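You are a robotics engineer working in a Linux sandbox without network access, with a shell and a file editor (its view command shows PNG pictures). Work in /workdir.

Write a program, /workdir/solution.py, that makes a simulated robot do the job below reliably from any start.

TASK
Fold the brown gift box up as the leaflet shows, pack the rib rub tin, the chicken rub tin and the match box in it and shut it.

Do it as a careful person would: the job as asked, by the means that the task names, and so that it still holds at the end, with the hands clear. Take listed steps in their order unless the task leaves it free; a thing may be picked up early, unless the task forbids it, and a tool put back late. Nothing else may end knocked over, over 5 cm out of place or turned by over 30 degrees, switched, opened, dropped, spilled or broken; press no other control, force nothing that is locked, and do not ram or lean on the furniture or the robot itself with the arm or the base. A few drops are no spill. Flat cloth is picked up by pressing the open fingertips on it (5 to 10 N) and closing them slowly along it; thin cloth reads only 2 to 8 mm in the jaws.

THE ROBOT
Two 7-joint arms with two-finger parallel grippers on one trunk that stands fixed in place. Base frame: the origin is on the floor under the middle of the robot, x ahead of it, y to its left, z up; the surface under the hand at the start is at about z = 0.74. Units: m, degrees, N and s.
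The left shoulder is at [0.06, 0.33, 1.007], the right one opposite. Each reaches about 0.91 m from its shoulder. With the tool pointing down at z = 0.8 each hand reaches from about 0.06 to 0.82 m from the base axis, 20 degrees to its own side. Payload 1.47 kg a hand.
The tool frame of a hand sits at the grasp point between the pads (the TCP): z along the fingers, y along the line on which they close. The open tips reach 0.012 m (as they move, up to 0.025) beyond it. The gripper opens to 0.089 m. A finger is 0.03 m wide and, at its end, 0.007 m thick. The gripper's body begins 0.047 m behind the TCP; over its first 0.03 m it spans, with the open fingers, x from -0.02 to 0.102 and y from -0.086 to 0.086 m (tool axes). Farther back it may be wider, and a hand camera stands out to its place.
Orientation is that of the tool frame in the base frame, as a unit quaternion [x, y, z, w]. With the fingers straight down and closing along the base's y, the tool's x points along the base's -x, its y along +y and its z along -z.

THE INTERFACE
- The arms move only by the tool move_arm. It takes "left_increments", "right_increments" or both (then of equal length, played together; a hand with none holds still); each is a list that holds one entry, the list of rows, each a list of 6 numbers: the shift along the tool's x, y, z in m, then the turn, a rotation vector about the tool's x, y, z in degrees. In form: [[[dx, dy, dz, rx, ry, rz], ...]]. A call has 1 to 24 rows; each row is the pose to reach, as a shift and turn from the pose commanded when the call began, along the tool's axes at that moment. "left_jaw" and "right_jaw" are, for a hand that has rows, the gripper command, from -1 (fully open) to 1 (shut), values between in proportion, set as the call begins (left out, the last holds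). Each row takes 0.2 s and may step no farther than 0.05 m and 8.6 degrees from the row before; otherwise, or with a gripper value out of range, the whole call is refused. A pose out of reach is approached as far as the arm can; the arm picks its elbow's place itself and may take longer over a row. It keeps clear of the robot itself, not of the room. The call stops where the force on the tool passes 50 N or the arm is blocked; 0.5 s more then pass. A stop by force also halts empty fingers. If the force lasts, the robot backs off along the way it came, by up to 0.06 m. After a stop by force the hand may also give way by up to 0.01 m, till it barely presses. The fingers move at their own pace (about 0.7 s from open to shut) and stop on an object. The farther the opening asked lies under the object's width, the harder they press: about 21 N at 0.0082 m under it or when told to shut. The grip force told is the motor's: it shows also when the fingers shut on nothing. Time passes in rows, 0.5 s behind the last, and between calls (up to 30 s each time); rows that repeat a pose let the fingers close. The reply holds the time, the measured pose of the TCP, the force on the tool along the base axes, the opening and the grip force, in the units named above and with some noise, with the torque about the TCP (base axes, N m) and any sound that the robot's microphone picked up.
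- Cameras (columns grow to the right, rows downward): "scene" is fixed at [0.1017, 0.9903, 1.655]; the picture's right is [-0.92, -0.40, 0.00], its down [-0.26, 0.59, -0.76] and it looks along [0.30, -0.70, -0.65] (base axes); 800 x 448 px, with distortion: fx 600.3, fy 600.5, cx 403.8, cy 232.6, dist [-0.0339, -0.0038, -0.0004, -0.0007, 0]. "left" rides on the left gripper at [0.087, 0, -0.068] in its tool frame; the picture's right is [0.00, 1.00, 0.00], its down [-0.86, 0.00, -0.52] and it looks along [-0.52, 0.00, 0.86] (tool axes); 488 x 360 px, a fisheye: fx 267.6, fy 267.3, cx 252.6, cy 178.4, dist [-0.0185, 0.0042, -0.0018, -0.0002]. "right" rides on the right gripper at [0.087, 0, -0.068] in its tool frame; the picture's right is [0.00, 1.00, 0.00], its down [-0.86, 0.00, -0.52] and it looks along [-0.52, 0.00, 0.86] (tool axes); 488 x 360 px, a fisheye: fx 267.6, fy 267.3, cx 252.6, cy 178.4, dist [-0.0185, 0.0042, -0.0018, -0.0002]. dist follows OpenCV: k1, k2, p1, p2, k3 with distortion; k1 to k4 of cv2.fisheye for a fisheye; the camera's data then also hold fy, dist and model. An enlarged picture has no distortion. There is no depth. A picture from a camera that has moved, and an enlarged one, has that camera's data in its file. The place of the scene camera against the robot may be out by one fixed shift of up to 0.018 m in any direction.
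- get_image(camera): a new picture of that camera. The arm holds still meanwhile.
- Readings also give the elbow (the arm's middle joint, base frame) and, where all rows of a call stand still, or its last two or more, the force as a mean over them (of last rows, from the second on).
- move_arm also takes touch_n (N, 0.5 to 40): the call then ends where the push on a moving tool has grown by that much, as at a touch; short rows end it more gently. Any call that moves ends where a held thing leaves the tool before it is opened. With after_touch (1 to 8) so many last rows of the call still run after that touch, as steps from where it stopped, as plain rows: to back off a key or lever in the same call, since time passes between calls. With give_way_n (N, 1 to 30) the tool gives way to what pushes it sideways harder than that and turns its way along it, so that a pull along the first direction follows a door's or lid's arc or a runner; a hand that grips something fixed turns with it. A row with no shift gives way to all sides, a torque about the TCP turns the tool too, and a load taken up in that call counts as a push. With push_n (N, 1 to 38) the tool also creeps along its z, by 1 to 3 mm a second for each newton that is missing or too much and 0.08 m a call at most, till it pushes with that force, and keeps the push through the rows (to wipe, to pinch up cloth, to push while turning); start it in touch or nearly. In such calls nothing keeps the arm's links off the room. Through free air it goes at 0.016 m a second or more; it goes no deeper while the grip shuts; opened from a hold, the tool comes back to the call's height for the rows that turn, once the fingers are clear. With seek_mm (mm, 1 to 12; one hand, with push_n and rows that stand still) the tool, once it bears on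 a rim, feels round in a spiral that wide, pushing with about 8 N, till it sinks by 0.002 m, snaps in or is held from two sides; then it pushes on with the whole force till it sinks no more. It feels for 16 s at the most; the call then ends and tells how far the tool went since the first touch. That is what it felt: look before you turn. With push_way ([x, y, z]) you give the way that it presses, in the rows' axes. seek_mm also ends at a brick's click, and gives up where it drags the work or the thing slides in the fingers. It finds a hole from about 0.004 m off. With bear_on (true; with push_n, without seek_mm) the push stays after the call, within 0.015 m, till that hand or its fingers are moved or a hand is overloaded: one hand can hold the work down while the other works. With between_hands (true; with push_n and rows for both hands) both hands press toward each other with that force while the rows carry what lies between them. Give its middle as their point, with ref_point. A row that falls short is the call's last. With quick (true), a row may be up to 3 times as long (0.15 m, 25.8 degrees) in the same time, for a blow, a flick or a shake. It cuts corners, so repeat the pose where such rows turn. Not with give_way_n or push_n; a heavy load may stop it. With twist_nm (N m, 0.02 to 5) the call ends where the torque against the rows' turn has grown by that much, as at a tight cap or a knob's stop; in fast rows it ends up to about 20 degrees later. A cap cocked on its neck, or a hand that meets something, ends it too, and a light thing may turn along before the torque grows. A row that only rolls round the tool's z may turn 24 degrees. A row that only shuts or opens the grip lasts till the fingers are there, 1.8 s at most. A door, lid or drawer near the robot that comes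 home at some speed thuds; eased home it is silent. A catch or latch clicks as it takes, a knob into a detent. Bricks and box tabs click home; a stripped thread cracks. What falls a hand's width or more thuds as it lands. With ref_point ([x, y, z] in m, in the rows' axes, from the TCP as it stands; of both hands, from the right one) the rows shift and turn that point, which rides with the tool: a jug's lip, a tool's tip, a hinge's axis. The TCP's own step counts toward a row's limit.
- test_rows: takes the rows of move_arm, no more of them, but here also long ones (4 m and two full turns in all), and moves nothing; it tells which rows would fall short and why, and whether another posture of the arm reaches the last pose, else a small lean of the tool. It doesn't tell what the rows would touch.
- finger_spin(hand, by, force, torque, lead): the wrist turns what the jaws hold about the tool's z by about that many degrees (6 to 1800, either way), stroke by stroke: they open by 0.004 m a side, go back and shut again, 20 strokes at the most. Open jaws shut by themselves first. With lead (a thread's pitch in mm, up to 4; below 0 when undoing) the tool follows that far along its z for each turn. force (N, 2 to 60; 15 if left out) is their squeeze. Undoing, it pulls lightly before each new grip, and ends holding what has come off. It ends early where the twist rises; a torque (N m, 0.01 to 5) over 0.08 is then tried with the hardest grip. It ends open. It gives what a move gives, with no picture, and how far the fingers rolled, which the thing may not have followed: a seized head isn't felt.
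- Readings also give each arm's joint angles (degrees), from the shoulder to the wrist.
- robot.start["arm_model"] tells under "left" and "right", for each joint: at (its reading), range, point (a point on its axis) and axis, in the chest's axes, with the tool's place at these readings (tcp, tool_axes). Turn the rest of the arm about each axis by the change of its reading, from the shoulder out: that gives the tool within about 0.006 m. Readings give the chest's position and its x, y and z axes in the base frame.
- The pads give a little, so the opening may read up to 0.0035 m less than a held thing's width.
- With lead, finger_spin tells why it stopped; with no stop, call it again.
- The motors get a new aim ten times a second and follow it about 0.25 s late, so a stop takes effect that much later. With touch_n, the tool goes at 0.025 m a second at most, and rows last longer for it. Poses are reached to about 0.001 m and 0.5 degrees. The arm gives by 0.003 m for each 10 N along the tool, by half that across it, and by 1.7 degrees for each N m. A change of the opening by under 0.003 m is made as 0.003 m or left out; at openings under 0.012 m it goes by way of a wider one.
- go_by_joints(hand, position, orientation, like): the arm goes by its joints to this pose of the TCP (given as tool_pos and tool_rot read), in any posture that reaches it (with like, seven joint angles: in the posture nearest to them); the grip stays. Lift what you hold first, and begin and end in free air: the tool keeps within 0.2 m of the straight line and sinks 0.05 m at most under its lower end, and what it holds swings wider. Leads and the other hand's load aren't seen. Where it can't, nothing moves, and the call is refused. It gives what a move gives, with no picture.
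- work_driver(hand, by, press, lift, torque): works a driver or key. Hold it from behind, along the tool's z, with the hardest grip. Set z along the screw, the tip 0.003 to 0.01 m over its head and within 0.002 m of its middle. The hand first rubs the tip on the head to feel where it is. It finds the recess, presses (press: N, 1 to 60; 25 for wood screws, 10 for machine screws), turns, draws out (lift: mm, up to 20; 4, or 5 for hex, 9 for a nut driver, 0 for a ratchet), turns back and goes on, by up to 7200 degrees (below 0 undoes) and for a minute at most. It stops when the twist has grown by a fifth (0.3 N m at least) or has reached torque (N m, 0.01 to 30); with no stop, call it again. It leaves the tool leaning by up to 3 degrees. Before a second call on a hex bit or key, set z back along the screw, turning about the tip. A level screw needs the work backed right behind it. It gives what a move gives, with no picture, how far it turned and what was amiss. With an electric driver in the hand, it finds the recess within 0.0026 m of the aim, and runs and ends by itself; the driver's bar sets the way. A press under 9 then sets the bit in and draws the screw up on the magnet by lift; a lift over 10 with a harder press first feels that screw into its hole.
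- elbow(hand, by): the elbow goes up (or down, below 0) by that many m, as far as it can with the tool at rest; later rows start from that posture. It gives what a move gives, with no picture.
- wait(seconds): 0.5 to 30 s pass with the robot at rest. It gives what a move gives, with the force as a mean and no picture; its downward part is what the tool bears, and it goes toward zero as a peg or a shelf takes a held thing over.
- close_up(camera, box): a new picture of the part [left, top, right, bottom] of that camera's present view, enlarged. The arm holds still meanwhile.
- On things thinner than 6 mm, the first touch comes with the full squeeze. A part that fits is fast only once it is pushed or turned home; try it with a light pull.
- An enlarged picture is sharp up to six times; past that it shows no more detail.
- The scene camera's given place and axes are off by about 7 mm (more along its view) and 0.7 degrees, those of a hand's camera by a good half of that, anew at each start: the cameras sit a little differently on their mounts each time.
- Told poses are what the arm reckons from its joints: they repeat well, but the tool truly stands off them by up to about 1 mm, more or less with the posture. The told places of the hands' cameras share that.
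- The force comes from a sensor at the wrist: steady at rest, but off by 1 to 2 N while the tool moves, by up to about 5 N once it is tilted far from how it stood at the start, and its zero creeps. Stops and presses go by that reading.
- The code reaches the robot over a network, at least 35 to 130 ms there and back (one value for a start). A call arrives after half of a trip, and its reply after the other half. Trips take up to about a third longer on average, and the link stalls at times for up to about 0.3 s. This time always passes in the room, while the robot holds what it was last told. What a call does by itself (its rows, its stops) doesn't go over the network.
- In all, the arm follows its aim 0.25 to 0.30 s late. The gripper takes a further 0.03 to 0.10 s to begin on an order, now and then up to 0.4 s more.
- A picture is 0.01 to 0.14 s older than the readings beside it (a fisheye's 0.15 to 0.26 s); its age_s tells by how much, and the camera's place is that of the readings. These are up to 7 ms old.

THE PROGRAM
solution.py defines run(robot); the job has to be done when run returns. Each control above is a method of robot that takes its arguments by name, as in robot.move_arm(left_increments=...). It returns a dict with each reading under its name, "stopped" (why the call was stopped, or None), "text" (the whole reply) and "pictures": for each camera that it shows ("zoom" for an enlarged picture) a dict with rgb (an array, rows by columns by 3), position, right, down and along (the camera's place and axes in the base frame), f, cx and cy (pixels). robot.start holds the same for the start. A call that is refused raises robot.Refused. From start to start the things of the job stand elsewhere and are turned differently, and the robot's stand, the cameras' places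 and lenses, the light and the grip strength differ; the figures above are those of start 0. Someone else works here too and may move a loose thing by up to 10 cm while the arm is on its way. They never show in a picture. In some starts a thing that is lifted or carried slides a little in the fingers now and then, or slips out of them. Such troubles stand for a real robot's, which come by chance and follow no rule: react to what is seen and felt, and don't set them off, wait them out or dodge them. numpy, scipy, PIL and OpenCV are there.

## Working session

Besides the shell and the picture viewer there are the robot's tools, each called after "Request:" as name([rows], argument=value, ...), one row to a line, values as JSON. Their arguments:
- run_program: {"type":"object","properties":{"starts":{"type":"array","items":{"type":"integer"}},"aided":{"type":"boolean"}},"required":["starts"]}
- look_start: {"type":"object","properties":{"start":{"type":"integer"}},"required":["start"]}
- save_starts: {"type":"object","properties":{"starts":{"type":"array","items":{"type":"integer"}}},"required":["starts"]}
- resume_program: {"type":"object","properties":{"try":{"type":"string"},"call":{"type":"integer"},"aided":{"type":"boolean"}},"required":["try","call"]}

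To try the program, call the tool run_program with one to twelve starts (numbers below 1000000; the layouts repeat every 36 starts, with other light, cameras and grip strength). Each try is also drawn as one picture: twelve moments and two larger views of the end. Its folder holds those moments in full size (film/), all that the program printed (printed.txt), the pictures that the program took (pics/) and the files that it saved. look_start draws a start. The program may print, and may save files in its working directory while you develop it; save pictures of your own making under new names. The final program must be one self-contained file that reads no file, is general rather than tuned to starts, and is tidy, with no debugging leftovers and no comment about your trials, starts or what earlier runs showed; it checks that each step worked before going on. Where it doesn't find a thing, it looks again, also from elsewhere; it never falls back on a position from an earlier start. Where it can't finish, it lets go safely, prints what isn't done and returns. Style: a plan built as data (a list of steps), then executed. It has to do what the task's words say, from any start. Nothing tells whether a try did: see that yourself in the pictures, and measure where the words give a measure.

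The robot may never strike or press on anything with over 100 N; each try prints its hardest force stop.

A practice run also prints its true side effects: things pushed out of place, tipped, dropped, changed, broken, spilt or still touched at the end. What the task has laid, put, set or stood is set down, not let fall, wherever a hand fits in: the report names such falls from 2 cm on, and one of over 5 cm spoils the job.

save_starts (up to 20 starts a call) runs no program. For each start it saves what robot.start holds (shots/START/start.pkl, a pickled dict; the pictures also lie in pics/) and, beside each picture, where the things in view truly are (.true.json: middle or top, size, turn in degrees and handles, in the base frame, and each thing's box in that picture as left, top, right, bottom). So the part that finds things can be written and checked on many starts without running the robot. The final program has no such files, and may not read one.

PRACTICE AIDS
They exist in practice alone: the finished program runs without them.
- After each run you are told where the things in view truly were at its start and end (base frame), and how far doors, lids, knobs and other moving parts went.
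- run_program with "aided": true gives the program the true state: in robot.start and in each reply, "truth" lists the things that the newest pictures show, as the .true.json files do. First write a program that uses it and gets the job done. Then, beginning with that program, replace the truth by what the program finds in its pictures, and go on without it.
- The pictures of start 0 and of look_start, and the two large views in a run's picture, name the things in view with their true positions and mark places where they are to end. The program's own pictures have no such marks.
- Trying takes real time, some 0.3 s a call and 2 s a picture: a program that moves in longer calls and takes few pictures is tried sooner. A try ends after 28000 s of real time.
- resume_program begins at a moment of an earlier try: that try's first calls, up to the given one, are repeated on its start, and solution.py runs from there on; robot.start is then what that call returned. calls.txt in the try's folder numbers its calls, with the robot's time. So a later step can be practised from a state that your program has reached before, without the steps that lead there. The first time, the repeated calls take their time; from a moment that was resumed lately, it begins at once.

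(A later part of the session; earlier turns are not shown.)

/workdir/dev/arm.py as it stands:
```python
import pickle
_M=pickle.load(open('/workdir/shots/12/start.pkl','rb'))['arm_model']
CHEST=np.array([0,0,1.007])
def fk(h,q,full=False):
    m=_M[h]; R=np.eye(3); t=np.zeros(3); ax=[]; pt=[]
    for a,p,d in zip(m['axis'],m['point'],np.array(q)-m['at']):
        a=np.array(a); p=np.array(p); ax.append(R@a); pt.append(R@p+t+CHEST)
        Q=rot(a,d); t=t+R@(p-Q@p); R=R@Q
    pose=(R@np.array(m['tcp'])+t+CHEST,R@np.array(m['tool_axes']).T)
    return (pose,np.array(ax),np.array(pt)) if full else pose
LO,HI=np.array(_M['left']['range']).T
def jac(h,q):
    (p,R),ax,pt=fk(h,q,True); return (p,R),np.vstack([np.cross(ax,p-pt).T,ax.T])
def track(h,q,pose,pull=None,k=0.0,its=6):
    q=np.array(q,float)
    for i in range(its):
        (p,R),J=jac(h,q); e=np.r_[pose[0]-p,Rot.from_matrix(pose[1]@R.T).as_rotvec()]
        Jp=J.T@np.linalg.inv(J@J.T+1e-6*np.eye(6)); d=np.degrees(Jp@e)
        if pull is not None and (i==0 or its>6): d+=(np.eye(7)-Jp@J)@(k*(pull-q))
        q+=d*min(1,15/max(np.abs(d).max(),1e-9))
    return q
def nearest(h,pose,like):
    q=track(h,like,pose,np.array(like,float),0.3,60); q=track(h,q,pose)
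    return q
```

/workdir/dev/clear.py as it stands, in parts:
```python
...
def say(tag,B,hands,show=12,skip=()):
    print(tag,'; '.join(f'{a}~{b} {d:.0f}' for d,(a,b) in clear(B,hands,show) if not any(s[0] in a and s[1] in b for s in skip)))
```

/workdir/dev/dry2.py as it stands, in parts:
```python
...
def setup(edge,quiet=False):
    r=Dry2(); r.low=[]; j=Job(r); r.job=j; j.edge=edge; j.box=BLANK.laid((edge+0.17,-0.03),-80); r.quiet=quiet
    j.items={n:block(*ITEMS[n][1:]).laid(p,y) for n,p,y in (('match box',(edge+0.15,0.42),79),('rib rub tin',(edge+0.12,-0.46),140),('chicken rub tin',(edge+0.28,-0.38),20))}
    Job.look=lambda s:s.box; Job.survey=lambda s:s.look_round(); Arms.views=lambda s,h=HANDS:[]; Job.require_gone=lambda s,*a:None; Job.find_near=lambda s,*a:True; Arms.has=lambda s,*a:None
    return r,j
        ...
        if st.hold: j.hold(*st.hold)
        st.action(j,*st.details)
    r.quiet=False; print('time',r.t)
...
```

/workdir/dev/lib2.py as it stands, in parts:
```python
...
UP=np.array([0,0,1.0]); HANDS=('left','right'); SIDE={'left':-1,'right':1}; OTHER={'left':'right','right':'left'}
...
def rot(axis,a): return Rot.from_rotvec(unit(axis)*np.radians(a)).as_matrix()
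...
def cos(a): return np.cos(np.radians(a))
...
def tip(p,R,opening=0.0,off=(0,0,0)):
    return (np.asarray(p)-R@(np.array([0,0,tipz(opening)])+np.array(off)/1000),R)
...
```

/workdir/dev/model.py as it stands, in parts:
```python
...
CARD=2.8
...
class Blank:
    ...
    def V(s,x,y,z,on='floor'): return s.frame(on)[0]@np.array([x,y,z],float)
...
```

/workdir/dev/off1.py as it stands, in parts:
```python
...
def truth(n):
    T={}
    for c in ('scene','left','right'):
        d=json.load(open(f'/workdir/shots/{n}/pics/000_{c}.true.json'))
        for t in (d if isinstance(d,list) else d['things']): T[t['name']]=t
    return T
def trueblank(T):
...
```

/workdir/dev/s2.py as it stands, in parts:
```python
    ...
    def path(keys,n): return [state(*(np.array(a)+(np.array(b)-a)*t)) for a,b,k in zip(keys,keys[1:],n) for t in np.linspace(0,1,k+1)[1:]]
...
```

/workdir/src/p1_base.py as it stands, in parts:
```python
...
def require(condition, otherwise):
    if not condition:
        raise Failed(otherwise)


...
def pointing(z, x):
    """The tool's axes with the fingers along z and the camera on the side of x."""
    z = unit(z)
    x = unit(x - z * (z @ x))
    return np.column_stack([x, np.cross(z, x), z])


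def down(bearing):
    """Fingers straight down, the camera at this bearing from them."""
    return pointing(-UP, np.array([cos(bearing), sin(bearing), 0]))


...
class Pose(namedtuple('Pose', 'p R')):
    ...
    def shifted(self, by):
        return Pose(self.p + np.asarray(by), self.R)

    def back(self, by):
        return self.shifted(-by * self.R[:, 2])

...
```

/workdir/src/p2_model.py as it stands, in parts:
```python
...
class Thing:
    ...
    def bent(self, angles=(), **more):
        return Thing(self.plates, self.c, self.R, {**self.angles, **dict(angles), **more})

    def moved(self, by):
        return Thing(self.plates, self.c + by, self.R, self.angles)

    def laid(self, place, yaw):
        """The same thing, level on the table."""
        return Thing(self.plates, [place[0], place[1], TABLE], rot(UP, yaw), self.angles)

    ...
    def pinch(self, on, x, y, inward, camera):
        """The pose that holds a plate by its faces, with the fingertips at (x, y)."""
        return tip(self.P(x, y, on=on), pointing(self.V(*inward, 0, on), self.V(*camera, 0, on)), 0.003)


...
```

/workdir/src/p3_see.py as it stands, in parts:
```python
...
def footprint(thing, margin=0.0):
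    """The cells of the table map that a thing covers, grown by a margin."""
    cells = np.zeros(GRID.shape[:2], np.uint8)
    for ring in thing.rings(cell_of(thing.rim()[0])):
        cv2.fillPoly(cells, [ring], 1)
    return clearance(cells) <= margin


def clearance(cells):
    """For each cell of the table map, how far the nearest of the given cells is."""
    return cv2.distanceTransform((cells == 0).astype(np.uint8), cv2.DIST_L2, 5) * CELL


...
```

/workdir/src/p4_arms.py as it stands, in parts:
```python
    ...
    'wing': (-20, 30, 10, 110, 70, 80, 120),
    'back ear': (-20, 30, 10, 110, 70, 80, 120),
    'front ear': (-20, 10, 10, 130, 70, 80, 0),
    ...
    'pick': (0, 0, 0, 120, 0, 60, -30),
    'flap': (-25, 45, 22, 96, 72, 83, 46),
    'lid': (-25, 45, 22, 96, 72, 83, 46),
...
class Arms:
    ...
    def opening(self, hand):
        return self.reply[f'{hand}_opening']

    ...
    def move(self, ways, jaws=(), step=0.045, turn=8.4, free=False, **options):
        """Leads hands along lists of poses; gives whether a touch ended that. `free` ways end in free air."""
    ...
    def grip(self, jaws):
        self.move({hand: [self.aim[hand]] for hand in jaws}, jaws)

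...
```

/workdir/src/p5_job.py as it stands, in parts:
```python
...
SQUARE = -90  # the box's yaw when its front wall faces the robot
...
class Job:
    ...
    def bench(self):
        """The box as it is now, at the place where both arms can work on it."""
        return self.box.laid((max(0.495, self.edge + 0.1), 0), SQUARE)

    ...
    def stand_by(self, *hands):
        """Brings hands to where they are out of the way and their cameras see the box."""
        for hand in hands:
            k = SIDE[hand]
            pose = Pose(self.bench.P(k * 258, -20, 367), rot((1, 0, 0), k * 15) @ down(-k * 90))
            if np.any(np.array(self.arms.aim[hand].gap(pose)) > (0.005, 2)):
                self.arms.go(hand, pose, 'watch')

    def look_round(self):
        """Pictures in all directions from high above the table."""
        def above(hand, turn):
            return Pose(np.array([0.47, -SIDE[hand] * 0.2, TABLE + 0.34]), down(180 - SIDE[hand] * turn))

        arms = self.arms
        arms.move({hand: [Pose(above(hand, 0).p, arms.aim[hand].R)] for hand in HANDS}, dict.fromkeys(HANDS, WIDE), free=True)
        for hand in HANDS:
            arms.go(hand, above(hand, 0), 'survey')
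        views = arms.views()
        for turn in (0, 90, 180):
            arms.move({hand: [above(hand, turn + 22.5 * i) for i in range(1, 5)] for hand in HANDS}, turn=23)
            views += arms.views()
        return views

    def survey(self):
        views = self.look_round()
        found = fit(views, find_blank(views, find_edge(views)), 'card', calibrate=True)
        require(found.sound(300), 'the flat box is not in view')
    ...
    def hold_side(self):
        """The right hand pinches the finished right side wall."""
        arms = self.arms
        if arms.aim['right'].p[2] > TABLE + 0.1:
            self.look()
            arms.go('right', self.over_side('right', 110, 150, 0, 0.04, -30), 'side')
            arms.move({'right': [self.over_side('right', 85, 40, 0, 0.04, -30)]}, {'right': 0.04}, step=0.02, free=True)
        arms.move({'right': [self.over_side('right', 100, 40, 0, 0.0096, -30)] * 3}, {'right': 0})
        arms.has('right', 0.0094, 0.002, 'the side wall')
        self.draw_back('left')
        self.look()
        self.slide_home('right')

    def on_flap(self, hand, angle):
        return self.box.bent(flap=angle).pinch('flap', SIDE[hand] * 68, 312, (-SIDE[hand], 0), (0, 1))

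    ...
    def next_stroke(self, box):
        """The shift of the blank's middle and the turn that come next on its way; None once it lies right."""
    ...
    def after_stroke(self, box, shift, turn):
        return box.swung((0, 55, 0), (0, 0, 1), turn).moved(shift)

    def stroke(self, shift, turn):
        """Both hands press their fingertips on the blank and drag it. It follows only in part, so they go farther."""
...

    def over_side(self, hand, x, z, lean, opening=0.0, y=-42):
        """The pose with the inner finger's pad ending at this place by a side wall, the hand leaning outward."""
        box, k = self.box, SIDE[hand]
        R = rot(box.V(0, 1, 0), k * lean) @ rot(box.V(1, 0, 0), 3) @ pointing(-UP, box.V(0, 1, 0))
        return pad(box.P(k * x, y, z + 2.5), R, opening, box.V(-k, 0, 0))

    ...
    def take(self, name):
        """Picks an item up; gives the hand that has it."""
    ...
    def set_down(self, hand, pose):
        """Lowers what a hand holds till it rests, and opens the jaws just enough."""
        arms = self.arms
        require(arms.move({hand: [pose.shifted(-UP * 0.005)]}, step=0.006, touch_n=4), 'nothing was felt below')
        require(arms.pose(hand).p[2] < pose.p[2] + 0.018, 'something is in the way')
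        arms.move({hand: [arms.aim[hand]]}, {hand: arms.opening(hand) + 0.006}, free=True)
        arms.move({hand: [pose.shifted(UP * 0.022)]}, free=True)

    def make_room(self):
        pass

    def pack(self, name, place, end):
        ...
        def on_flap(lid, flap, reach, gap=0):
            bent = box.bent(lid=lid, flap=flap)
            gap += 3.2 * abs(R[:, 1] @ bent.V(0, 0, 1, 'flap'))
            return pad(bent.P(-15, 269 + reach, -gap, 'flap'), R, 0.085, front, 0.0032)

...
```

```bash
cd /workdir; sed -i "s/        st.action(j,\*st.details)/        getattr(j,st.action.__name__)(*st.details)/" dev/dry2.py; python3 dev/dry2.py 0.32 1 13 -q 2>&1 | cut -c1-210
```

```text
## 1 make room for the folding
## 2 raise the front wall
   15 stroke:205   l[8, 26, 16, 122, 15, 28, 9] r[4, 29, 14, 117, 15, 32, 4] r:tip+~table=5 l:tip-~table=5 r:tip-~table=7 l:tip+~table=7
   17 stroke:206   l[8, 26, 16, 122, 15, 28, 9] r[4, 29, 14, 117, 15, 32, 4] r:tip+~table=5 l:tip-~table=5 r:tip-~table=7 l:tip+~table=7
   22 stroke:209   l[-7, 14, 17, 138, 24, 27, -11] r[20, 22, 18, 130, 15, 21, 22] r:tip+~table=5 l:tip-~table=5 r:tip-~table=7 l:tip+~table=7
   27 hook_front:259 l[0, 18, 20, 131, 18, 38, 3] l:tip-~table=6 l:tip+~table=7
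   29 hook_front:260 l[0, 18, 20, 131, 18, 38, 3] l:tip-~table=6 l:tip+~table=7
   31 hook_front:261 hook r[32, -7, 27, 145, -50, 33, 10] l:tip-~table=6 l:tip+~table=7
   32 hook_front:262 r[35, 16, 28, 143, -85, 36, 49] r:tip-~table=-25 r:link~table=3 l:tip-~table=6 l:tip+~table=7
   35 hook_front:263 r[31, 8, 29, 144, -74, 33, 35] r:tip-~table=-25 r:link~table=3 l:tip-~table=6 l:tip+~table=7
   36 hook_front:264 r[31, 8, 29, 144, -74, 33, 35] l:tip-~table=6 l:tip+~table=7
   37 draw_back:80 l[0, 18, 20, 131, 18, 38, 3] l:tip-~table=1
## 3 raise the back wall
   62 raise_back:296 l[-33, 37, 23, 129, 72, 81, -21] r[28, 4, 12, 148, -87, 21, 32] l:cam~table=6
## 4 fold the left back ear in
   82 fold_ear:317 wing l[-15, 33, 4, 96, 59, 86, 166] !J7:9 
   84 fold_ear:318 l[-10, 46, 7, 98, 64, 73, 155] !J7:12 
   90 fold_ear:320 l[-17, 24, 4, 110, 59, 84, 161] !J7:14 
## 5 fold the left front ear in
   96 fold_ear:317 front ear l[-20, -24, 5, 159, 66, 70, -65] !J4:11 
   97 fold_ear:318 l[-12, 10, 13, 155, 93, 53, -95] !J4:10 
## 6 fold the right front ear in
  119 hold_ears:131 l[-6, 26, 34, 124, -26, 35, -134] l:tip+~table=5 l:tip-~table=5
  120 hold_ears:132 l[-6, 26, 34, 124, -26, 35, -134] l:tip+~table=5 l:tip-~table=5
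  121 hold_ears:133 l[-6, 26, 34, 124, -26, 36, -134] l:tip+~table=6 l:tip-~table=6
  121 draw_back:80 r[16, 11, 19, 132, -6, 37, -51] l:tip+~table=6 l:tip-~table=6
  123 draw_back:87 r[10, -12, 13, 132, 3, 60, -69] l:tip+~table=6 l:tip-~table=6
  127 stand_by:33 watch r[2, -12, -1, 108, 15, 84, 90] l:link~left front ear=-0 l:link~left back ear=1 l:tip+~table=6 l:tip-~table=6 l:block~lid=7
  130 fold_ear:317 front ear r[-21, -12, 7, 145, 57, 76, -43] l:link~left front ear=-0 l:link~left back ear=1 l:tip+~table=6 l:tip-~table=6 l:block~lid=7
  132 fold_ear:318 r[-14, 12, 14, 147, 74, 55, -64] l:tip+~table=6 l:tip-~table=6
  135 fold_ear:319 r[-6, 24, 19, 134, 77, 48, -59] l:tip+~table=6 l:tip-~table=6
  138 fold_ear:320 r[-19, -1, 8, 135, 57, 73, -43] l:tip+~table=6 l:tip-~table=6
  141 stand_by:33 watch r[2, -12, -1, 108, 15, 84, 90] l:link~left front ear=-0 l:link~left back ear=1 l:tip+~table=6 l:tip-~table=6 l:block~lid=7
## 7 fold the right back ear in
  143 fold_ear:317 wing r[-17, 26, 6, 105, 61, 81, 154] l:link~left front ear=-0 l:link~left back ear=1 l:tip+~table=6 l:tip-~table=6 l:block~lid=7
  145 fold_ear:318 r[-12, 42, 9, 105, 68, 67, 142] l:tip+~table=6 l:tip-~table=6
  148 fold_ear:319 r[-7, 32, 18, 127, 101, 49, 127] l:tip+~table=6 l:tip-~table=6
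  151 fold_ear:320 r[-19, 19, 6, 118, 62, 79, 148] l:tip+~table=6 l:tip-~table=6
  153 stand_by:33 watch r[2, -12, -1, 108, 15, 84, 90] l:link~left front ear=-0 l:link~left back ear=1 l:tip+~table=6 l:tip-~table=6 l:block~lid=7
## 8 roll the right side wall in
  156 roll_side:346 side r[-12, 2, -10, 134, 50, 73, -49] l:link~left front ear=-0 l:link~left back ear=1 l:tip+~table=6 l:tip-~table=6 l:block~lid=7
  158 roll_side:347 l[-19, 27, 41, 130, -17, 26, -146] r[-12, 21, -8, 133, 60, 63, -66] l:tip+~table=5 l:tip-~table=6
  159 roll_side:348 r[-8, 20, -4, 137, 67, 58, -65] l:tip+~table=5 l:tip-~table=7
  162 roll_side:351 l[-6, 26, 33, 124, -25, 36, -134] r[8, -3, 8, 141, 54, 42, -25] l:tip+~table=6 l:tip-~table=6
  165 roll_side:355 r[21, 10, 7, 139, 19, 24, 12] l:tip+~table=6 l:tip-~table=6
  166 roll_side:356 r[31, 16, 1, 134, -4, 28, 35] l:tip+~table=6 l:tip-~table=6
  167 roll_side:358 r[31, 16, 1, 134, -4, 28, 34] l:tip+~table=6 l:tip-~table=6
  168 roll_side:358 r[30, 15, 1, 135, -4, 28, 34] l:tip+~table=6 l:tip-~table=6
  169 roll_side:359 r[30, 15, 0, 135, -4, 27, 33] l:tip+~table=6 l:tip-~table=6
  170 roll_side:363 r[30, 15, 0, 135, -4, 27, 33] l:tip+~table=6 l:tip-~table=6
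  172 roll_side:364 r[30, 15, 0, 135, -4, 27, 33] l:tip+~table=6 l:tip-~table=6
  173 roll_side:365 r[30, 11, 1, 135, -3, 32, 33] l:tip+~table=6 l:tip-~table=6
## 9 roll the left side wall in
  174 hold_side:144 r[29, 12, 0, 132, -3, 33, 32] l:tip+~table=6 l:tip-~table=6
  175 draw_back:80 l[-6, 26, 33, 124, -25, 36, -134] l:tip+~table=6 l:tip-~table=6
  177 draw_back:87 l[-23, 0, 39, 127, 0, 52, -164] !J7:11 
  182 stand_by:33 watch l[2, -12, -1, 108, 15, 84, 90] r:cam~right wing=-13 r:cam~lid=-11 r:link~right outer=4 r:link~right top=4 r:link~right inner=4
  186 roll_side:346 side l[-12, 2, -10, 134, 50, 73, -49] r:cam~right wing=-13 r:cam~lid=-11 r:link~right outer=4 r:link~right top=4 r:link~right inner=4
## 10 pack the match box
  217 take:391     l[-1, 11, -9, 142, -3, 26, -108] l:tip+~table=4 l:tip-~table=4
  222 pack:422     l[27, 23, 9, 119, -9, 36, -138] !J7:9 
  223 set_down:399 l[28, 26, 8, 119, -10, 33, -137] l:tip+~table=2 l:tip-~table=2
  224 set_down:401 l[28, 26, 8, 119, -10, 33, -137] l:tip+~table=2 l:tip-~table=2
  228 pack:429     l[27, 24, 9, 119, -9, 35, -137] l:tip+~table=5 l:tip-~table=5
## 11 pack the rib rub tin
  243 take:390     r[6, 8, -23, 148, 5, 22, -161] !J7:14 
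  244 take:391     r[6, 8, -23, 148, 5, 22, -161] !J7:14 r:tip-~table=3 r:tip+~table=3
  248 pack:422     r[37, 23, -1, 118, -3, 36, -142] !J7:9 
  250 set_down:399 r[37, 26, -1, 119, -3, 33, -142] r:tip-~table=1 r:tip+~table=1
  251 set_down:401 r[37, 26, -1, 119, -3, 33, -142] r:tip-~table=0 r:tip+~table=0
  255 pack:429     r[37, 25, 0, 117, -3, 35, -141] r:tip-~table=5 r:tip+~table=5
## 12 pack the chicken rub tin
  269 take:391     r[-2, 33, -3, 105, 0, 44, -24] r:tip-~table=3 r:tip+~table=3
  274 pack:422     r[-1, 1, 19, 132, -2, 44, -160] !J7:9 
  278 set_down:399 r[18, 31, 21, 113, -21, 37, -126] r:tip-~table=1 r:tip+~table=1
  278 set_down:401 r[18, 31, 21, 113, -21, 37, -126] r:tip-~table=0 r:tip+~table=0
time 286.6955356836814
```

```bash
cd /workdir; sed -i "s/0.04, -30)/0.04)/g; s/0.0096, -30)/0.0096)/" src/p5_job.py; sed -i "s/self.over_side(self, hand, x, z, lean, opening=0.0, y=-42)/XX/; s/def over_side(self, hand, x, z, lean, opening=0.0, y=-42)/def over_side(self, hand, x, z, lean, opening=0.0)/; s/box.P(k \* x, y, z + 2.5)/box.P(k * x, -42, z + 2.5)/" src/p5_job.py; sed -i "s/'back ear': (-20, 30, 10, 110, 70, 80, 120)/'back ear': (-20, 30, 10, 110, 70, 80, 121)/" src/p4_arms.py; python3 dev/dry2.py 0.32 4 6 -q ear 2>&1 | cut -c1-210 | sed -n '/^time/,$p'; python3 dev/dry2.py 0.32 13 18 flap 2>&1 | cut -c1-230
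```

```text
time 107.40651125365336
fold_ear:317 back ear left
   J7:16 [31, 52, -63, 94, 92, 118, 159] -> [39, 47, -68, 108, 86, 117, 152] elbow y 0.15..0.24 z>1.11
   J7:15 [34, 58, -71, 95, 98, 125, 160] -> [42, 55, -76, 108, 92, 125, 152] elbow y 0.12..0.22 z>1.09
   J7:14 [15, 38, -36, 95, 75, 102, 161] -> [19, 30, -39, 109, 71, 99, 155] elbow y 0.23..0.30 z>1.16
   J7:13 [8, 36, -26, 95, 71, 97, 162] -> [11, 27, -28, 109, 68, 94, 157] elbow y 0.26..0.32 z>1.16
   J7:11 [38, 72, -84, 96, 113, 137, 163] -> [45, 72, -88, 109, 108, 141, 155] elbow y 0.07..0.20 z>1.04
   J7:9 [-15, 33, 4, 96, 59, 86, 166] -> [-17, 24, 4, 110, 59, 84, 161] elbow y 0.33..0.39 z>1.17
fold_ear:317 front ear left
   J4:11 [-82, -48, 58, 157, 82, 107, -74] -> [-85, -35, 65, 148, 82, 96, -71] elbow y 0.13..0.18 z>1.21
   J4:11 [-75, -41, 53, 158, 79, 100, -73] -> [-77, -28, 59, 148, 79, 89, -70] elbow y 0.16..0.27 z>1.24
   J4:11 [-67, -35, 47, 158, 76, 93, -71] -> [-76, -27, 58, 148, 78, 88, -70] elbow y 0.19..0.46 z>1.22
   J4:10 [-49, -28, 31, 158, 72, 82, -69] -> [-54, -18, 39, 149, 72, 76, -67] elbow y 0.24..0.40 z>1.26
   J4:10 [-39, -26, 23, 159, 70, 77, -67] -> [-41, -15, 28, 149, 70, 73, -66] elbow y 0.26..0.37 z>1.26
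   J4:10 [-20, -24, 5, 159, 66, 70, -65] -> [-18, -14, 6, 150, 67, 68, -64] elbow y 0.30..0.34 z>1.27
## 13 crease the tuck flap
  290 hold_flap:156 flap l[-28, 24, 14, 111, 75, 97, 226] !J7:-51 
  292 hold_flap:157 l[-18, 26, 20, 115, 84, 84, 221] !J7:-49 
  292 hold_flap:158 l[-18, 26, 20, 115, 84, 84, 221] !J7:-46 
  293 draw_back:80 r[2, -12, -1, 108, 15, 84, 90] 
  297 crease_flap:438 l[-20, 30, 21, 121, 83, 82, 86] !J7:-38 
  301 crease_flap:440 l[-20, 23, 21, 123, 85, 84, 156] 
## 14 fold the lid's right wing
  303 fold_wing:452 flap r[-35, 42, 18, 102, 66, 94, 39] 
  305 fold_wing:453 r[-25, 50, 22, 95, 72, 83, 40] 
  307 fold_wing:454 r[-23, 43, 26, 109, 78, 77, 33] 
  309 fold_wing:455 r[-23, 41, 26, 112, 79, 77, 31] 
  311 fold_wing:457 r[-31, 43, 20, 107, 70, 87, 34] 
## 15 fold the lid's left wing
  314 hold_flap:156 flap r[-31, 21, 15, 119, 74, 97, 160] !J7:15 
  316 hold_flap:157 r[-21, 23, 22, 123, 84, 84, 156] 
  317 hold_flap:158 r[-21, 23, 22, 123, 84, 84, 156] 
  317 draw_back:80 l[-20, 23, 21, 123, 85, 84, 156] 
  319 draw_back:87 l[-34, 21, 11, 113, 70, 105, 164] !J7:11 
  321 stand_by:33 watch l[2, -12, -1, 108, 15, 84, 90] 
  323 fold_wing:452 flap l[-35, 42, 18, 102, 66, 94, 39] 
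  324 fold_wing:453 l[-25, 50, 22, 95, 72, 83, 40] 
  327 fold_wing:454 l[-23, 43, 26, 109, 78, 77, 33] 
  328 fold_wing:455 l[-23, 41, 26, 112, 79, 77, 31] 
  331 fold_wing:457 l[-31, 43, 20, 107, 70, 87, 34] 
## 16 tuck the flap in
  332 draw_back:80 l[-31, 43, 20, 107, 70, 87, 34] r[-21, 23, 22, 123, 84, 84, 156] 
  333 draw_back:87 l[-37, 38, 18, 103, 66, 97, 41] r[-35, 21, 12, 113, 70, 104, 164] !J7:11 
  335 stand_by:33 watch l[2, -12, -1, 108, 15, 84, 90] 
  337 stand_by:33 watch r[2, -12, -1, 108, 15, 84, 90] 
  340 tuck:473 backstop r[1, 54, 2, 64, 45, 96, -20] 
  341 tuck:474     r[11, 56, 5, 70, 49, 82, -19] 
  343 tuck:475 tuck l[13, 19, 11, 80, -4, 81, 114] 
  344 tuck:476     l[22, 30, 13, 72, -7, 79, 124] 
  348 tuck:478     l[23, 20, 15, 114, -7, 47, 132] 
  350 tuck:480     l[24, 19, 15, 117, -7, 45, 133] 
  351 tuck:482     l[23, 14, 16, 115, -5, 51, 131] r[0, 53, 2, 64, 44, 98, -20] 
  354 stand_by:33 watch r[2, -12, -1, 108, 15, 84, 90] 
## 17 press the lid shut
  355 press_lid:493 l[25, 13, 17, 115, -5, 53, 134] 
  358 press_lid:494 l[25, 18, 16, 118, -7, 45, 135] 
  359 draw_back:80 l[25, 18, 16, 118, -7, 45, 135] 
  360 draw_back:87 l[18, -4, 13, 120, 1, 64, 120] 
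  362 stand_by:33 watch l[2, -12, -1, 108, 15, 84, 90] 
time 361.7969469327983
hold_flap:156 flap left
   J7:-51 [-28, 24, 14, 111, 75, 97, 226] -> [-34, 21, 11, 113, 70, 104, 164] elbow y 0.37..0.41 z>1.24
fold_wing:452 flap right
   J4:58 [-12, 41, -11, 101, 78, 108, 35] -> [-7, 41, -8, 106, 82, 102, 31] elbow y 0.32..0.39 z>1.16
   J4:58 [-4, 43, -21, 101, 82, 113, 35] -> [1, 43, -18, 106, 86, 107, 31] elbow y 0.30..0.37 z>1.16
   J4:58 [3, 45, -30, 100, 87, 118, 34] -> [9, 45, -27, 106, 90, 112, 31] elbow y 0.28..0.34 z>1.15
   J4:58 [-43, 44, 27, 102, 61, 90, 41] -> [-38, 45, 30, 108, 65, 82, 36] elbow y 0.42..0.47 z>1.15
   J4:57 [-56, 51, 45, 103, 51, 80, 46] -> [-52, 53, 47, 109, 54, 71, 41] elbow y 0.48..0.52 z>1.12
   J2:53 [-62, 56, 53, 104, 44, 76, 50] -> [-58, 59, 54, 110, 47, 66, 45] elbow y 0.50..0.54 z>1.10
hold_flap:156 flap right
   J7:15 [35, 38, -62, 118, 95, 128, 158] -> [27, 38, -64, 112, 92, 135, 160] elbow y 0.21..0.28 z>1.22
   J7:15 [22, 28, -45, 118, 87, 117, 158] -> [16, 29, -48, 112, 84, 124, 160] elbow y 0.26..0.32 z>1.24
   J7:14 [14, 25, -35, 118, 84, 113, 158] -> [8, 26, -38, 112, 81, 120, 161] elbow y 0.29..0.34 z>1.25
   J7:13 [-4, 21, -15, 118, 80, 106, 159] -> [-9, 22, -18, 113, 76, 113, 162] elbow y 0.32..0.37 z>1.25
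   J7:12 [43, 52, -76, 119, 107, 142, 161] -> [34, 52, -77, 113, 103, 148, 162] elbow y 0.16..0.24 z>1.17
   J7:11 [-31, 21, 15, 119, 74, 97, 160] -> [-35, 21, 12, 113, 70, 104, 164] elbow y 0.37..0.41 z>1.25
fold_wing:452 flap left
   J4:58 [-12, 41, -11, 101, 78, 108, 35] -> [-13, 37, -12, 102, 77, 110, 37] elbow y 0.32..0.40 z>1.16
   J4:58 [-4, 43, -21, 101, 82, 113, 35] -> [-5, 39, -22, 102, 81, 115, 36] elbow y 0.30..0.37 z>1.16
   J4:58 [3, 45, -30, 100, 87, 118, 34] -> [3, 41, -32, 102, 85, 120, 36] elbow y 0.28..0.35 z>1.15
   J4:58 [-43, 44, 27, 102, 61, 90, 41] -> [-45, 40, 28, 104, 61, 92, 43] elbow y 0.42..0.48 z>1.15
   J4:57 [-56, 51, 45, 103, 51, 80, 46] -> [-60, 47, 46, 105, 51, 83, 48] elbow y 0.48..0.53 z>1.12
   J6:53 [10, 49, -39, 100, 92, 124, 34] -> [9, 45, -41, 102, 90, 125, 36] elbow y 0.25..0.33 z>1.14
```

```bash
cd /workdir; python3 - <<'E'
p='/workdir/src/p5_job.py'; s=open(p).read()
s=s.replace("pinch('flap', SIDE[hand] * 68, 312, (-SIDE[hand], 0), (0, 1))","pinch('flap', SIDE[hand] * 68, 305, (-SIDE[hand], -0.47), (0, -1))")
open(p,'w').write(s)
p='/workdir/src/p4_arms.py'; s=open(p).read()
s=s.replace("'flap': (-25, 45, 22, 96, 72, 83, 46)","'flap': (-15, 25, 10, 105, 65, 85, 10)")
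open(p,'w').write(s)
E
python3 dev/dry2.py 0.32 13 16 2>&1 | cut -c1-230 | grep -v fold_wing; cat > /tmp/c.py <<'E'
import sys; sys.argv=['x']; __name__='m'
exec(open('/workdir/dev/dry2.py').read())
r,j=setup(0.32); j.box=j.bench.bent({n:90 for n in BLANK.plates if n not in('floor','lid','flap','left wing','right wing')})
B=j.box
for a in (0,30,60,90,110,125,135,145):
    j.box=B; P=j.on_flap('left',a); say(f'left {a}',B.bent(flap=a),{'left':(P,0.003)},20,skip=[('tip','flap')])
say('open',B,{'left':(j.on_flap('left',0),0.04)},20,skip=[('tip','flap')])
for w in (0,45,90,125,172):
  for a in (45,60,70):
    say(f'right hold f{a} w{w}',B.bent({'right wing':90,'left wing':w},flap=a),{'right':(j.on_flap('right',a),0.04)},14,skip=[('tip','flap')]) if w==0 else None
  j.box=B.bent(flap=60); k=1; R=pointing(B.V(-1,0,0,'lid'),B.V(0,-1,0,'lid'))
  P=pad(B.bent({'right wing':w}).P(139,208,-3.2*abs(cos(w)),'right wing'),R,0.085,B.V(0,0,1,'lid'),0.0032) if w<170 else tip(B.P(62,208,CARD,'lid'),R,0.006)
  say(f'wing {w}',B.bent({'right wing':w},flap=60),{'right':(P,0.085 if w<170 else 0.007),'left':(j.on_flap('left',60),0.003)},14,skip=[('l:tip','flap'),('r:tip','wing')])
E
python3 /tmp/c.py
```

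```text
## 13 crease the tuck flap
  288 hold_flap:156 flap l[-16, 9, 6, 107, 62, 87, 63] 
  290 hold_flap:157 l[-7, 14, 13, 114, 70, 69, 57] 
  291 hold_flap:158 l[-7, 14, 13, 114, 70, 69, 57] 
  292 draw_back:80 r[2, -12, -1, 108, 15, 84, 90] 
  295 crease_flap:438 l[-9, 29, 11, 135, 112, 94, -110] 
  300 crease_flap:440 l[-7, 2, 15, 140, 106, 62, -25] 
## 14 fold the lid's right wing
## 15 fold the lid's left wing
  311 hold_flap:156 flap r[-18, -14, 5, 147, 88, 76, -15] 
  313 hold_flap:157 r[-8, 2, 16, 140, 106, 61, -25] 
  314 hold_flap:158 r[-8, 2, 16, 140, 106, 61, -25] 
  314 draw_back:80 l[-7, 2, 15, 140, 106, 62, -25] 
  316 draw_back:87 l[-22, -9, -1, 139, 80, 83, -12] 
  319 stand_by:33 watch l[2, -12, -1, 108, 15, 84, 90] 
time 328.2563773065824
left 0 l:link~flap 11
left 30 l:link~flap 11
left 60 l:link~flap 11
left 90 l:link~flap 11
left 110 l:link~flap 11; l:tip-~lid 16; l:tip+~lid 20
left 125 l:link~flap 11; l:body~left wing 11; l:tip-~lid 12; l:tip+~lid 17; l:tip-~left wing 19
left 135 l:body~left wing 1; l:tip-~lid 9; l:link~flap 11; l:link~left wing 13; l:tip-~left wing 15; l:tip+~lid 15
left 145 l:body~left wing -4; l:link~left wing 1; l:tip-~lid 5; l:tip-~left wing 10; l:link~flap 11; l:tip+~lid 13; l:link~lid 16; l:tip+~left wing 17
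open 
right hold f45 w0 
right hold f60 w0 r:tip+~right wing 12
right hold f70 w0 r:tip+~right wing 5
wing 0 l:link~flap 11; r:link~right wing 14
wing 45 l:link~flap 11
wing 90 l:link~flap 11
wing 125 l:link~flap 11
wing 172 r:tip-~lid 1; r:tip+~lid 4; r:link~right wing 5; r:link~lid 5; l:link~flap 11
```

```bash
cd /workdir; python3 - <<'E'
p='/workdir/src/p5_job.py'; s=open(p).read()
s=s.replace('''    def make_room(self):
        pass
''','''    def room_needed(self):
        """The cells of the table that the blank sweeps on its way, and that the fingers need beside it."""
        stations = [self.bench.moved((0, y, 0)) for y in (-0.055, 0.055)]
        box = self.box
        while stroke := self.next_stroke(box):
            stations += [self.after_stroke(box, stroke[0] * t, stroke[1] * t) for t in (0.25, 0.5, 0.75, 1)]
            box = stations[-1]
        stations += [box.laid((box.c + self.bench.c) / 2, SQUARE)]
        return np.any([footprint(station, 0.02) for station in stations], axis=0)

    def make_room(self):
        """Sets aside the items that lie where the blank has to pass."""
        needed = self.room_needed()
        for name in sorted(ITEMS, key=lambda name: -abs(self.items[name].c[1])):
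            if (footprint(self.items[name]) & needed).any():
                self.set_aside(name, self.free_spot(name, needed))

    def free_spot(self, name, needed):
        x, y = GRID[..., 0] - self.edge, np.abs(GRID[..., 1])
        free = (clearance(needed) > 0.07) & (x > 0.085) & (x < 0.36) & (y < 0.5) & (GRID[..., 0] < 0.7)
        for other in set(ITEMS) - {name}:
            free &= clearance(footprint(self.items[other])) > 0.085
        require(free.any(), f'there is no free place for the {name}')
        return GRID[free][np.linalg.norm(GRID[free] - self.items[name].c, axis=1).argmin()]

    def set_aside(self, name, spot):
        arms, hand = self.arms, self.take(name)
        grasp, shift = arms.aim[hand], spot - self.items[name].c
        arms.move({hand: [grasp.shifted(UP * 0.035), grasp.shifted(shift + UP * 0.035), grasp.shifted(shift + UP * 0.015)]})
        self.set_down(hand, grasp.shifted(shift))
        self.items[name] = self.items[name].moved(shift)
        arms.move({hand: [grasp.shifted(shift + UP * 0.15)]})
''')
s=s.replace('''        arms = self.arms
        shut_on_something = {hand: arms.opening(hand) + 0.028 for hand in hands if arms.opening(hand) > 0.001}
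        if shut_on_something:
            arms.grip(shut_on_something)
        ways = {}
        for hand in hands:
            away = arms.aim[hand].back(0.08)
            if arms.aim[hand].p[2] < TABLE + 0.3:
                ways[hand] = [away, away.shifted([0, -SIDE[hand] * 0.1 * (abs(away.p[1]) < 0.25), 0.06])]
        if ways:
            arms.move(ways, free=True)
        self.stand_by(*hands)
''','''        arms = self.arms
        away = {hand: arms.aim[hand].back(0.08) for hand in hands if arms.aim[hand].p[2] < TABLE + 0.3}
        jaws = {hand: arms.opening(hand) + 0.028 for hand in away if 0.001 < arms.opening(hand) < 0.08}
        if jaws:
            arms.grip(jaws)
        if away:
            arms.move({hand: [pose, pose.shifted([0, -SIDE[hand] * np.clip(0.25 + SIDE[hand] * pose.p[1], 0, 0.15), 0.06])]
                       for hand, pose in away.items()}, free=True)
        self.stand_by(*hands)
''')
open(p,'w').write(s)
E
cat > dev/off2.py <<'E'
import sys; __name__='m'
exec(open('/workdir/dev/off1.py').read())
for f in ('p4_arms','p5_job'): exec(open(f'/workdir/src/{f}.py').read())
import os
print(open('/workdir/shots/edges.txt').read() if os.path.exists('/workdir/shots/edges.txt') else 'no edges')
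for n in range(36):
    T=truth(n); B=trueblank(T); print(n,np.round(B.c[:2]*1000),round(B.yaw),[np.round(np.r_[np.array(T[k]['centre'][:2])*1000,T[k]['yaw']]).astype(int).tolist() if k in T else None for k in ITEMS], np.round(np.array(T['leaflet']['centre'][:2])*1000) if 'leaflet' in T else '')
E
python3 dev/off2.py; python3 dev/off1.py | cut -c1-20 | tr '\n' ';'
```

```text
no edges
0 [483.  -2.] -140 [[418, -337, 33], [598, -381, 115], [425, 390, -25]] 
1 [435.   2.] -80 [[330, -274, -91], [622, -393, 39], [426, 383, -29]] 
2 [535.  -1.] -152 [[447, -421, 140], [661, -411, 159], [428, 262, 93]] 
3 [422. -59.] -87 [[383, -409, -69], [543, -552, 22], [578, 212, -114]] 
4 [516.  47.] -55 [[584, -220, -42], [397, -325, 138], [628, 412, -75]] 
5 [528.  37.] -82 [[526, -370, -146], [729, -280, 25], [596, 402, 142]] 
6 [557.  25.] -157 [[383, -391, 154], [544, -382, -116], [522, 406, -168]] 
7 [386.  17.] -85 [[502, -292, -178], [624, -354, 164], [471, 382, 41]] 
8 [ 473. -114.] -65 [[348, -394, -31], [691, -348, 67], [530, 337, -137]] 
9 [380. -30.] -84 [[429, -397, -113], [624, -298, 91], [488, 281, 157]] 
10 [ 588. -160.] -21 [[502, -477, 155], [770, -372, 4], [463, 185, -96]] 
11 [418. 133.] -92 [[473, -320, 98], [534, -201, -108], [537, 452, -146]] 
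12 [487. -42.] -94 [[479, -463, 100], [592, -363, 80], [486, 392, 79]] 
13 [467.  87.] -120 [[434, -283, 102], [584, -312, 118], [556, 461, 143]] 
14 [463. 106.] -99 [[361, -317, 57], [370, -195, -33], [481, 466, 59]] 
15 [505.  45.] -58 [[494, -285, 120], [824, -176, 63], [474, 388, -152]] 
16 [553. 165.] -140 [[526, -279, 72], [470, -149, -178], [446, 414, -86]] 
17 [430. 109.] -98 [[622, -225, 124], [366, -256, 42], [453, 474, -131]] 
18 [654. -82.] 56 [[540, -448, -176], [798, -337, -154], [562, 278, 104]] 
19 [669. -28.] 51 [[474, -326, 133], [701, -397, 96], [729, 322, -70]] 
20 [524. -86.] -69 [[479, -416, -34], [677, -383, -3], [565, 230, -167]] 
21 [413. -58.] -71 [[401, -451, -87], [671, -283, -127], [427, 243, 161]] 
22 [417. -32.] -104 [[526, -417, -156], [509, -301, -83], [380, 461, -128]] 
23 [551.   4.] 137 [[335, -396, 179], [619, -294, -10], [414, 338, -72]] 
24 [532. -52.] 39 [[346, -455, 62], [493, -351, 49], [608, 350, 173]] 
25 [520. 100.] -128 [[463, -275, 100], [706, -290, 141], [619, 460, 145]] 
26 [424. -85.] -95 [[359, -442, 83], [564, -360, -38], [370, 321, 35]] 
27 [368.   7.] -99 [[357, -435, -63], [654, -258, -59], [491, 308, 164]] 
28 [418. 101.] -76 [[350, -205, 141], [566, -269, 12], [412, 515, 3]] 
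29 [335.   4.] -90 [[338, -360, 118], [476, -265, 109], [496, 364, -151]] 
30 [421.  55.] -128 [[488, -408, 164], [314, -270, 10], [361, 353, -9]] 
31 [524.   3.] -61 [[431, -243, 158], [575, -365, 172], [460, 326, 138]] 
32 [544. -23.] -16 [[315, -391, 85], [618, -315, -6], [436, 378, 11]] 
33 [479. 104.] -100 [[508, -349, 159], [773, -156, 118], [740, 345, 96]] 
34 [441.  20.] 159 [[298, -416, -151], [540, -464, -118], [401, 269, 171]] 
35 [449. -31.] -65 [[414, -402, 9], [728, -189, -170], [488, 343, -29]] 
0 edge 0.2709 guess ;2 edge 0.3211 guess ;3 edge 0.3207 guess ;10 edge 0.3708 guess;18 edge 0.3718 guess;19 edge 0.4199 guess;23 edge 0.2224 guess;28 edge 0.2204 guess;29 edge 0.2218 guess;30 edge 0.2192 guess;33 edge 0.3712 guess;34 edge 0.2202 guess;
```

```bash
cd /workdir; cat > /tmp/c.py <<'E'
import sys; sys.argv=['x']; __name__='m'
exec(open('/workdir/dev/dry2.py').read())
(p,R),ax,pt=fk('right',np.zeros(7),True); print(pt,p)
for z in (0.746,0.86,0.9):
  for lean in (0,10,20,30):
    out=[]
    q=np.array([0,30,0,90,0,60,30.])
    for x in np.arange(0.66,1.0,0.005):
        P=(np.array([x,-0.33,z]),rot((0,1,0),-lean)@down(0)); q=track('right',q,P,its=12); e=np.linalg.norm(fk('right',q)[0]-P[0])
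        if e>0.001: break
        out.append((round(x-0.06,3),int(q[3])))
    print(z,lean,out[-8::2],out[-1])
E
python3 /tmp/c.py
```

```text
[[ 0.06 -0.33  1.01]
 [ 0.06 -0.33  1.01]
 [ 0.06 -0.33  1.3 ]
 [ 0.11 -0.33  1.3 ]
 [ 0.03 -0.33  1.64]
 [ 0.03 -0.33  1.64]
 [-0.04 -0.33  1.74]] [-0.04 -0.33  1.89]
0.746 0 [(np.float64(0.69), 60), (np.float64(0.7), 54), (np.float64(0.71), 47), (np.float64(0.72), 36)] (np.float64(0.725), 19)
0.746 10 [(np.float64(0.73), 61), (np.float64(0.74), 55), (np.float64(0.75), 48), (np.float64(0.76), 38)] (np.float64(0.765), 28)
0.746 20 [(np.float64(0.765), 61), (np.float64(0.775), 56), (np.float64(0.785), 49), (np.float64(0.795), 40)] (np.float64(0.8), 32)
0.746 30 [(np.float64(0.795), 61), (np.float64(0.805), 56), (np.float64(0.815), 49), (np.float64(0.825), 40)] (np.float64(0.83), 32)
0.86 0 [(np.float64(0.68), 61), (np.float64(0.69), 55), (np.float64(0.7), 49), (np.float64(0.71), 39)] (np.float64(0.715), 31)
0.86 10 [(np.float64(0.725), 61), (np.float64(0.735), 55), (np.float64(0.745), 48), (np.float64(0.755), 38)] (np.float64(0.76), 29)
0.86 20 [(np.float64(0.765), 61), (np.float64(0.775), 56), (np.float64(0.785), 49), (np.float64(0.795), 39)] (np.float64(0.8), 31)
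0.86 30 [(np.float64(0.8), 62), (np.float64(0.81), 56), (np.float64(0.82), 49), (np.float64(0.83), 40)] (np.float64(0.835), 32)
0.9 0 [(np.float64(0.67), 62), (np.float64(0.68), 57), (np.float64(0.69), 50), (np.float64(0.7), 42)] (np.float64(0.705), 36)
0.9 10 [(np.float64(0.72), 60), (np.float64(0.73), 54), (np.float64(0.74), 47), (np.float64(0.75), 36)] (np.float64(0.755), 23)
0.9 20 [(np.float64(0.76), 61), (np.float64(0.77), 55), (np.float64(0.78), 49), (np.float64(0.79), 39)] (np.float64(0.795), 31)
0.9 30 [(np.float64(0.795), 63), (np.float64(0.805), 57), (np.float64(0.815), 50), (np.float64(0.825), 42)] (np.float64(0.83), 36)
```

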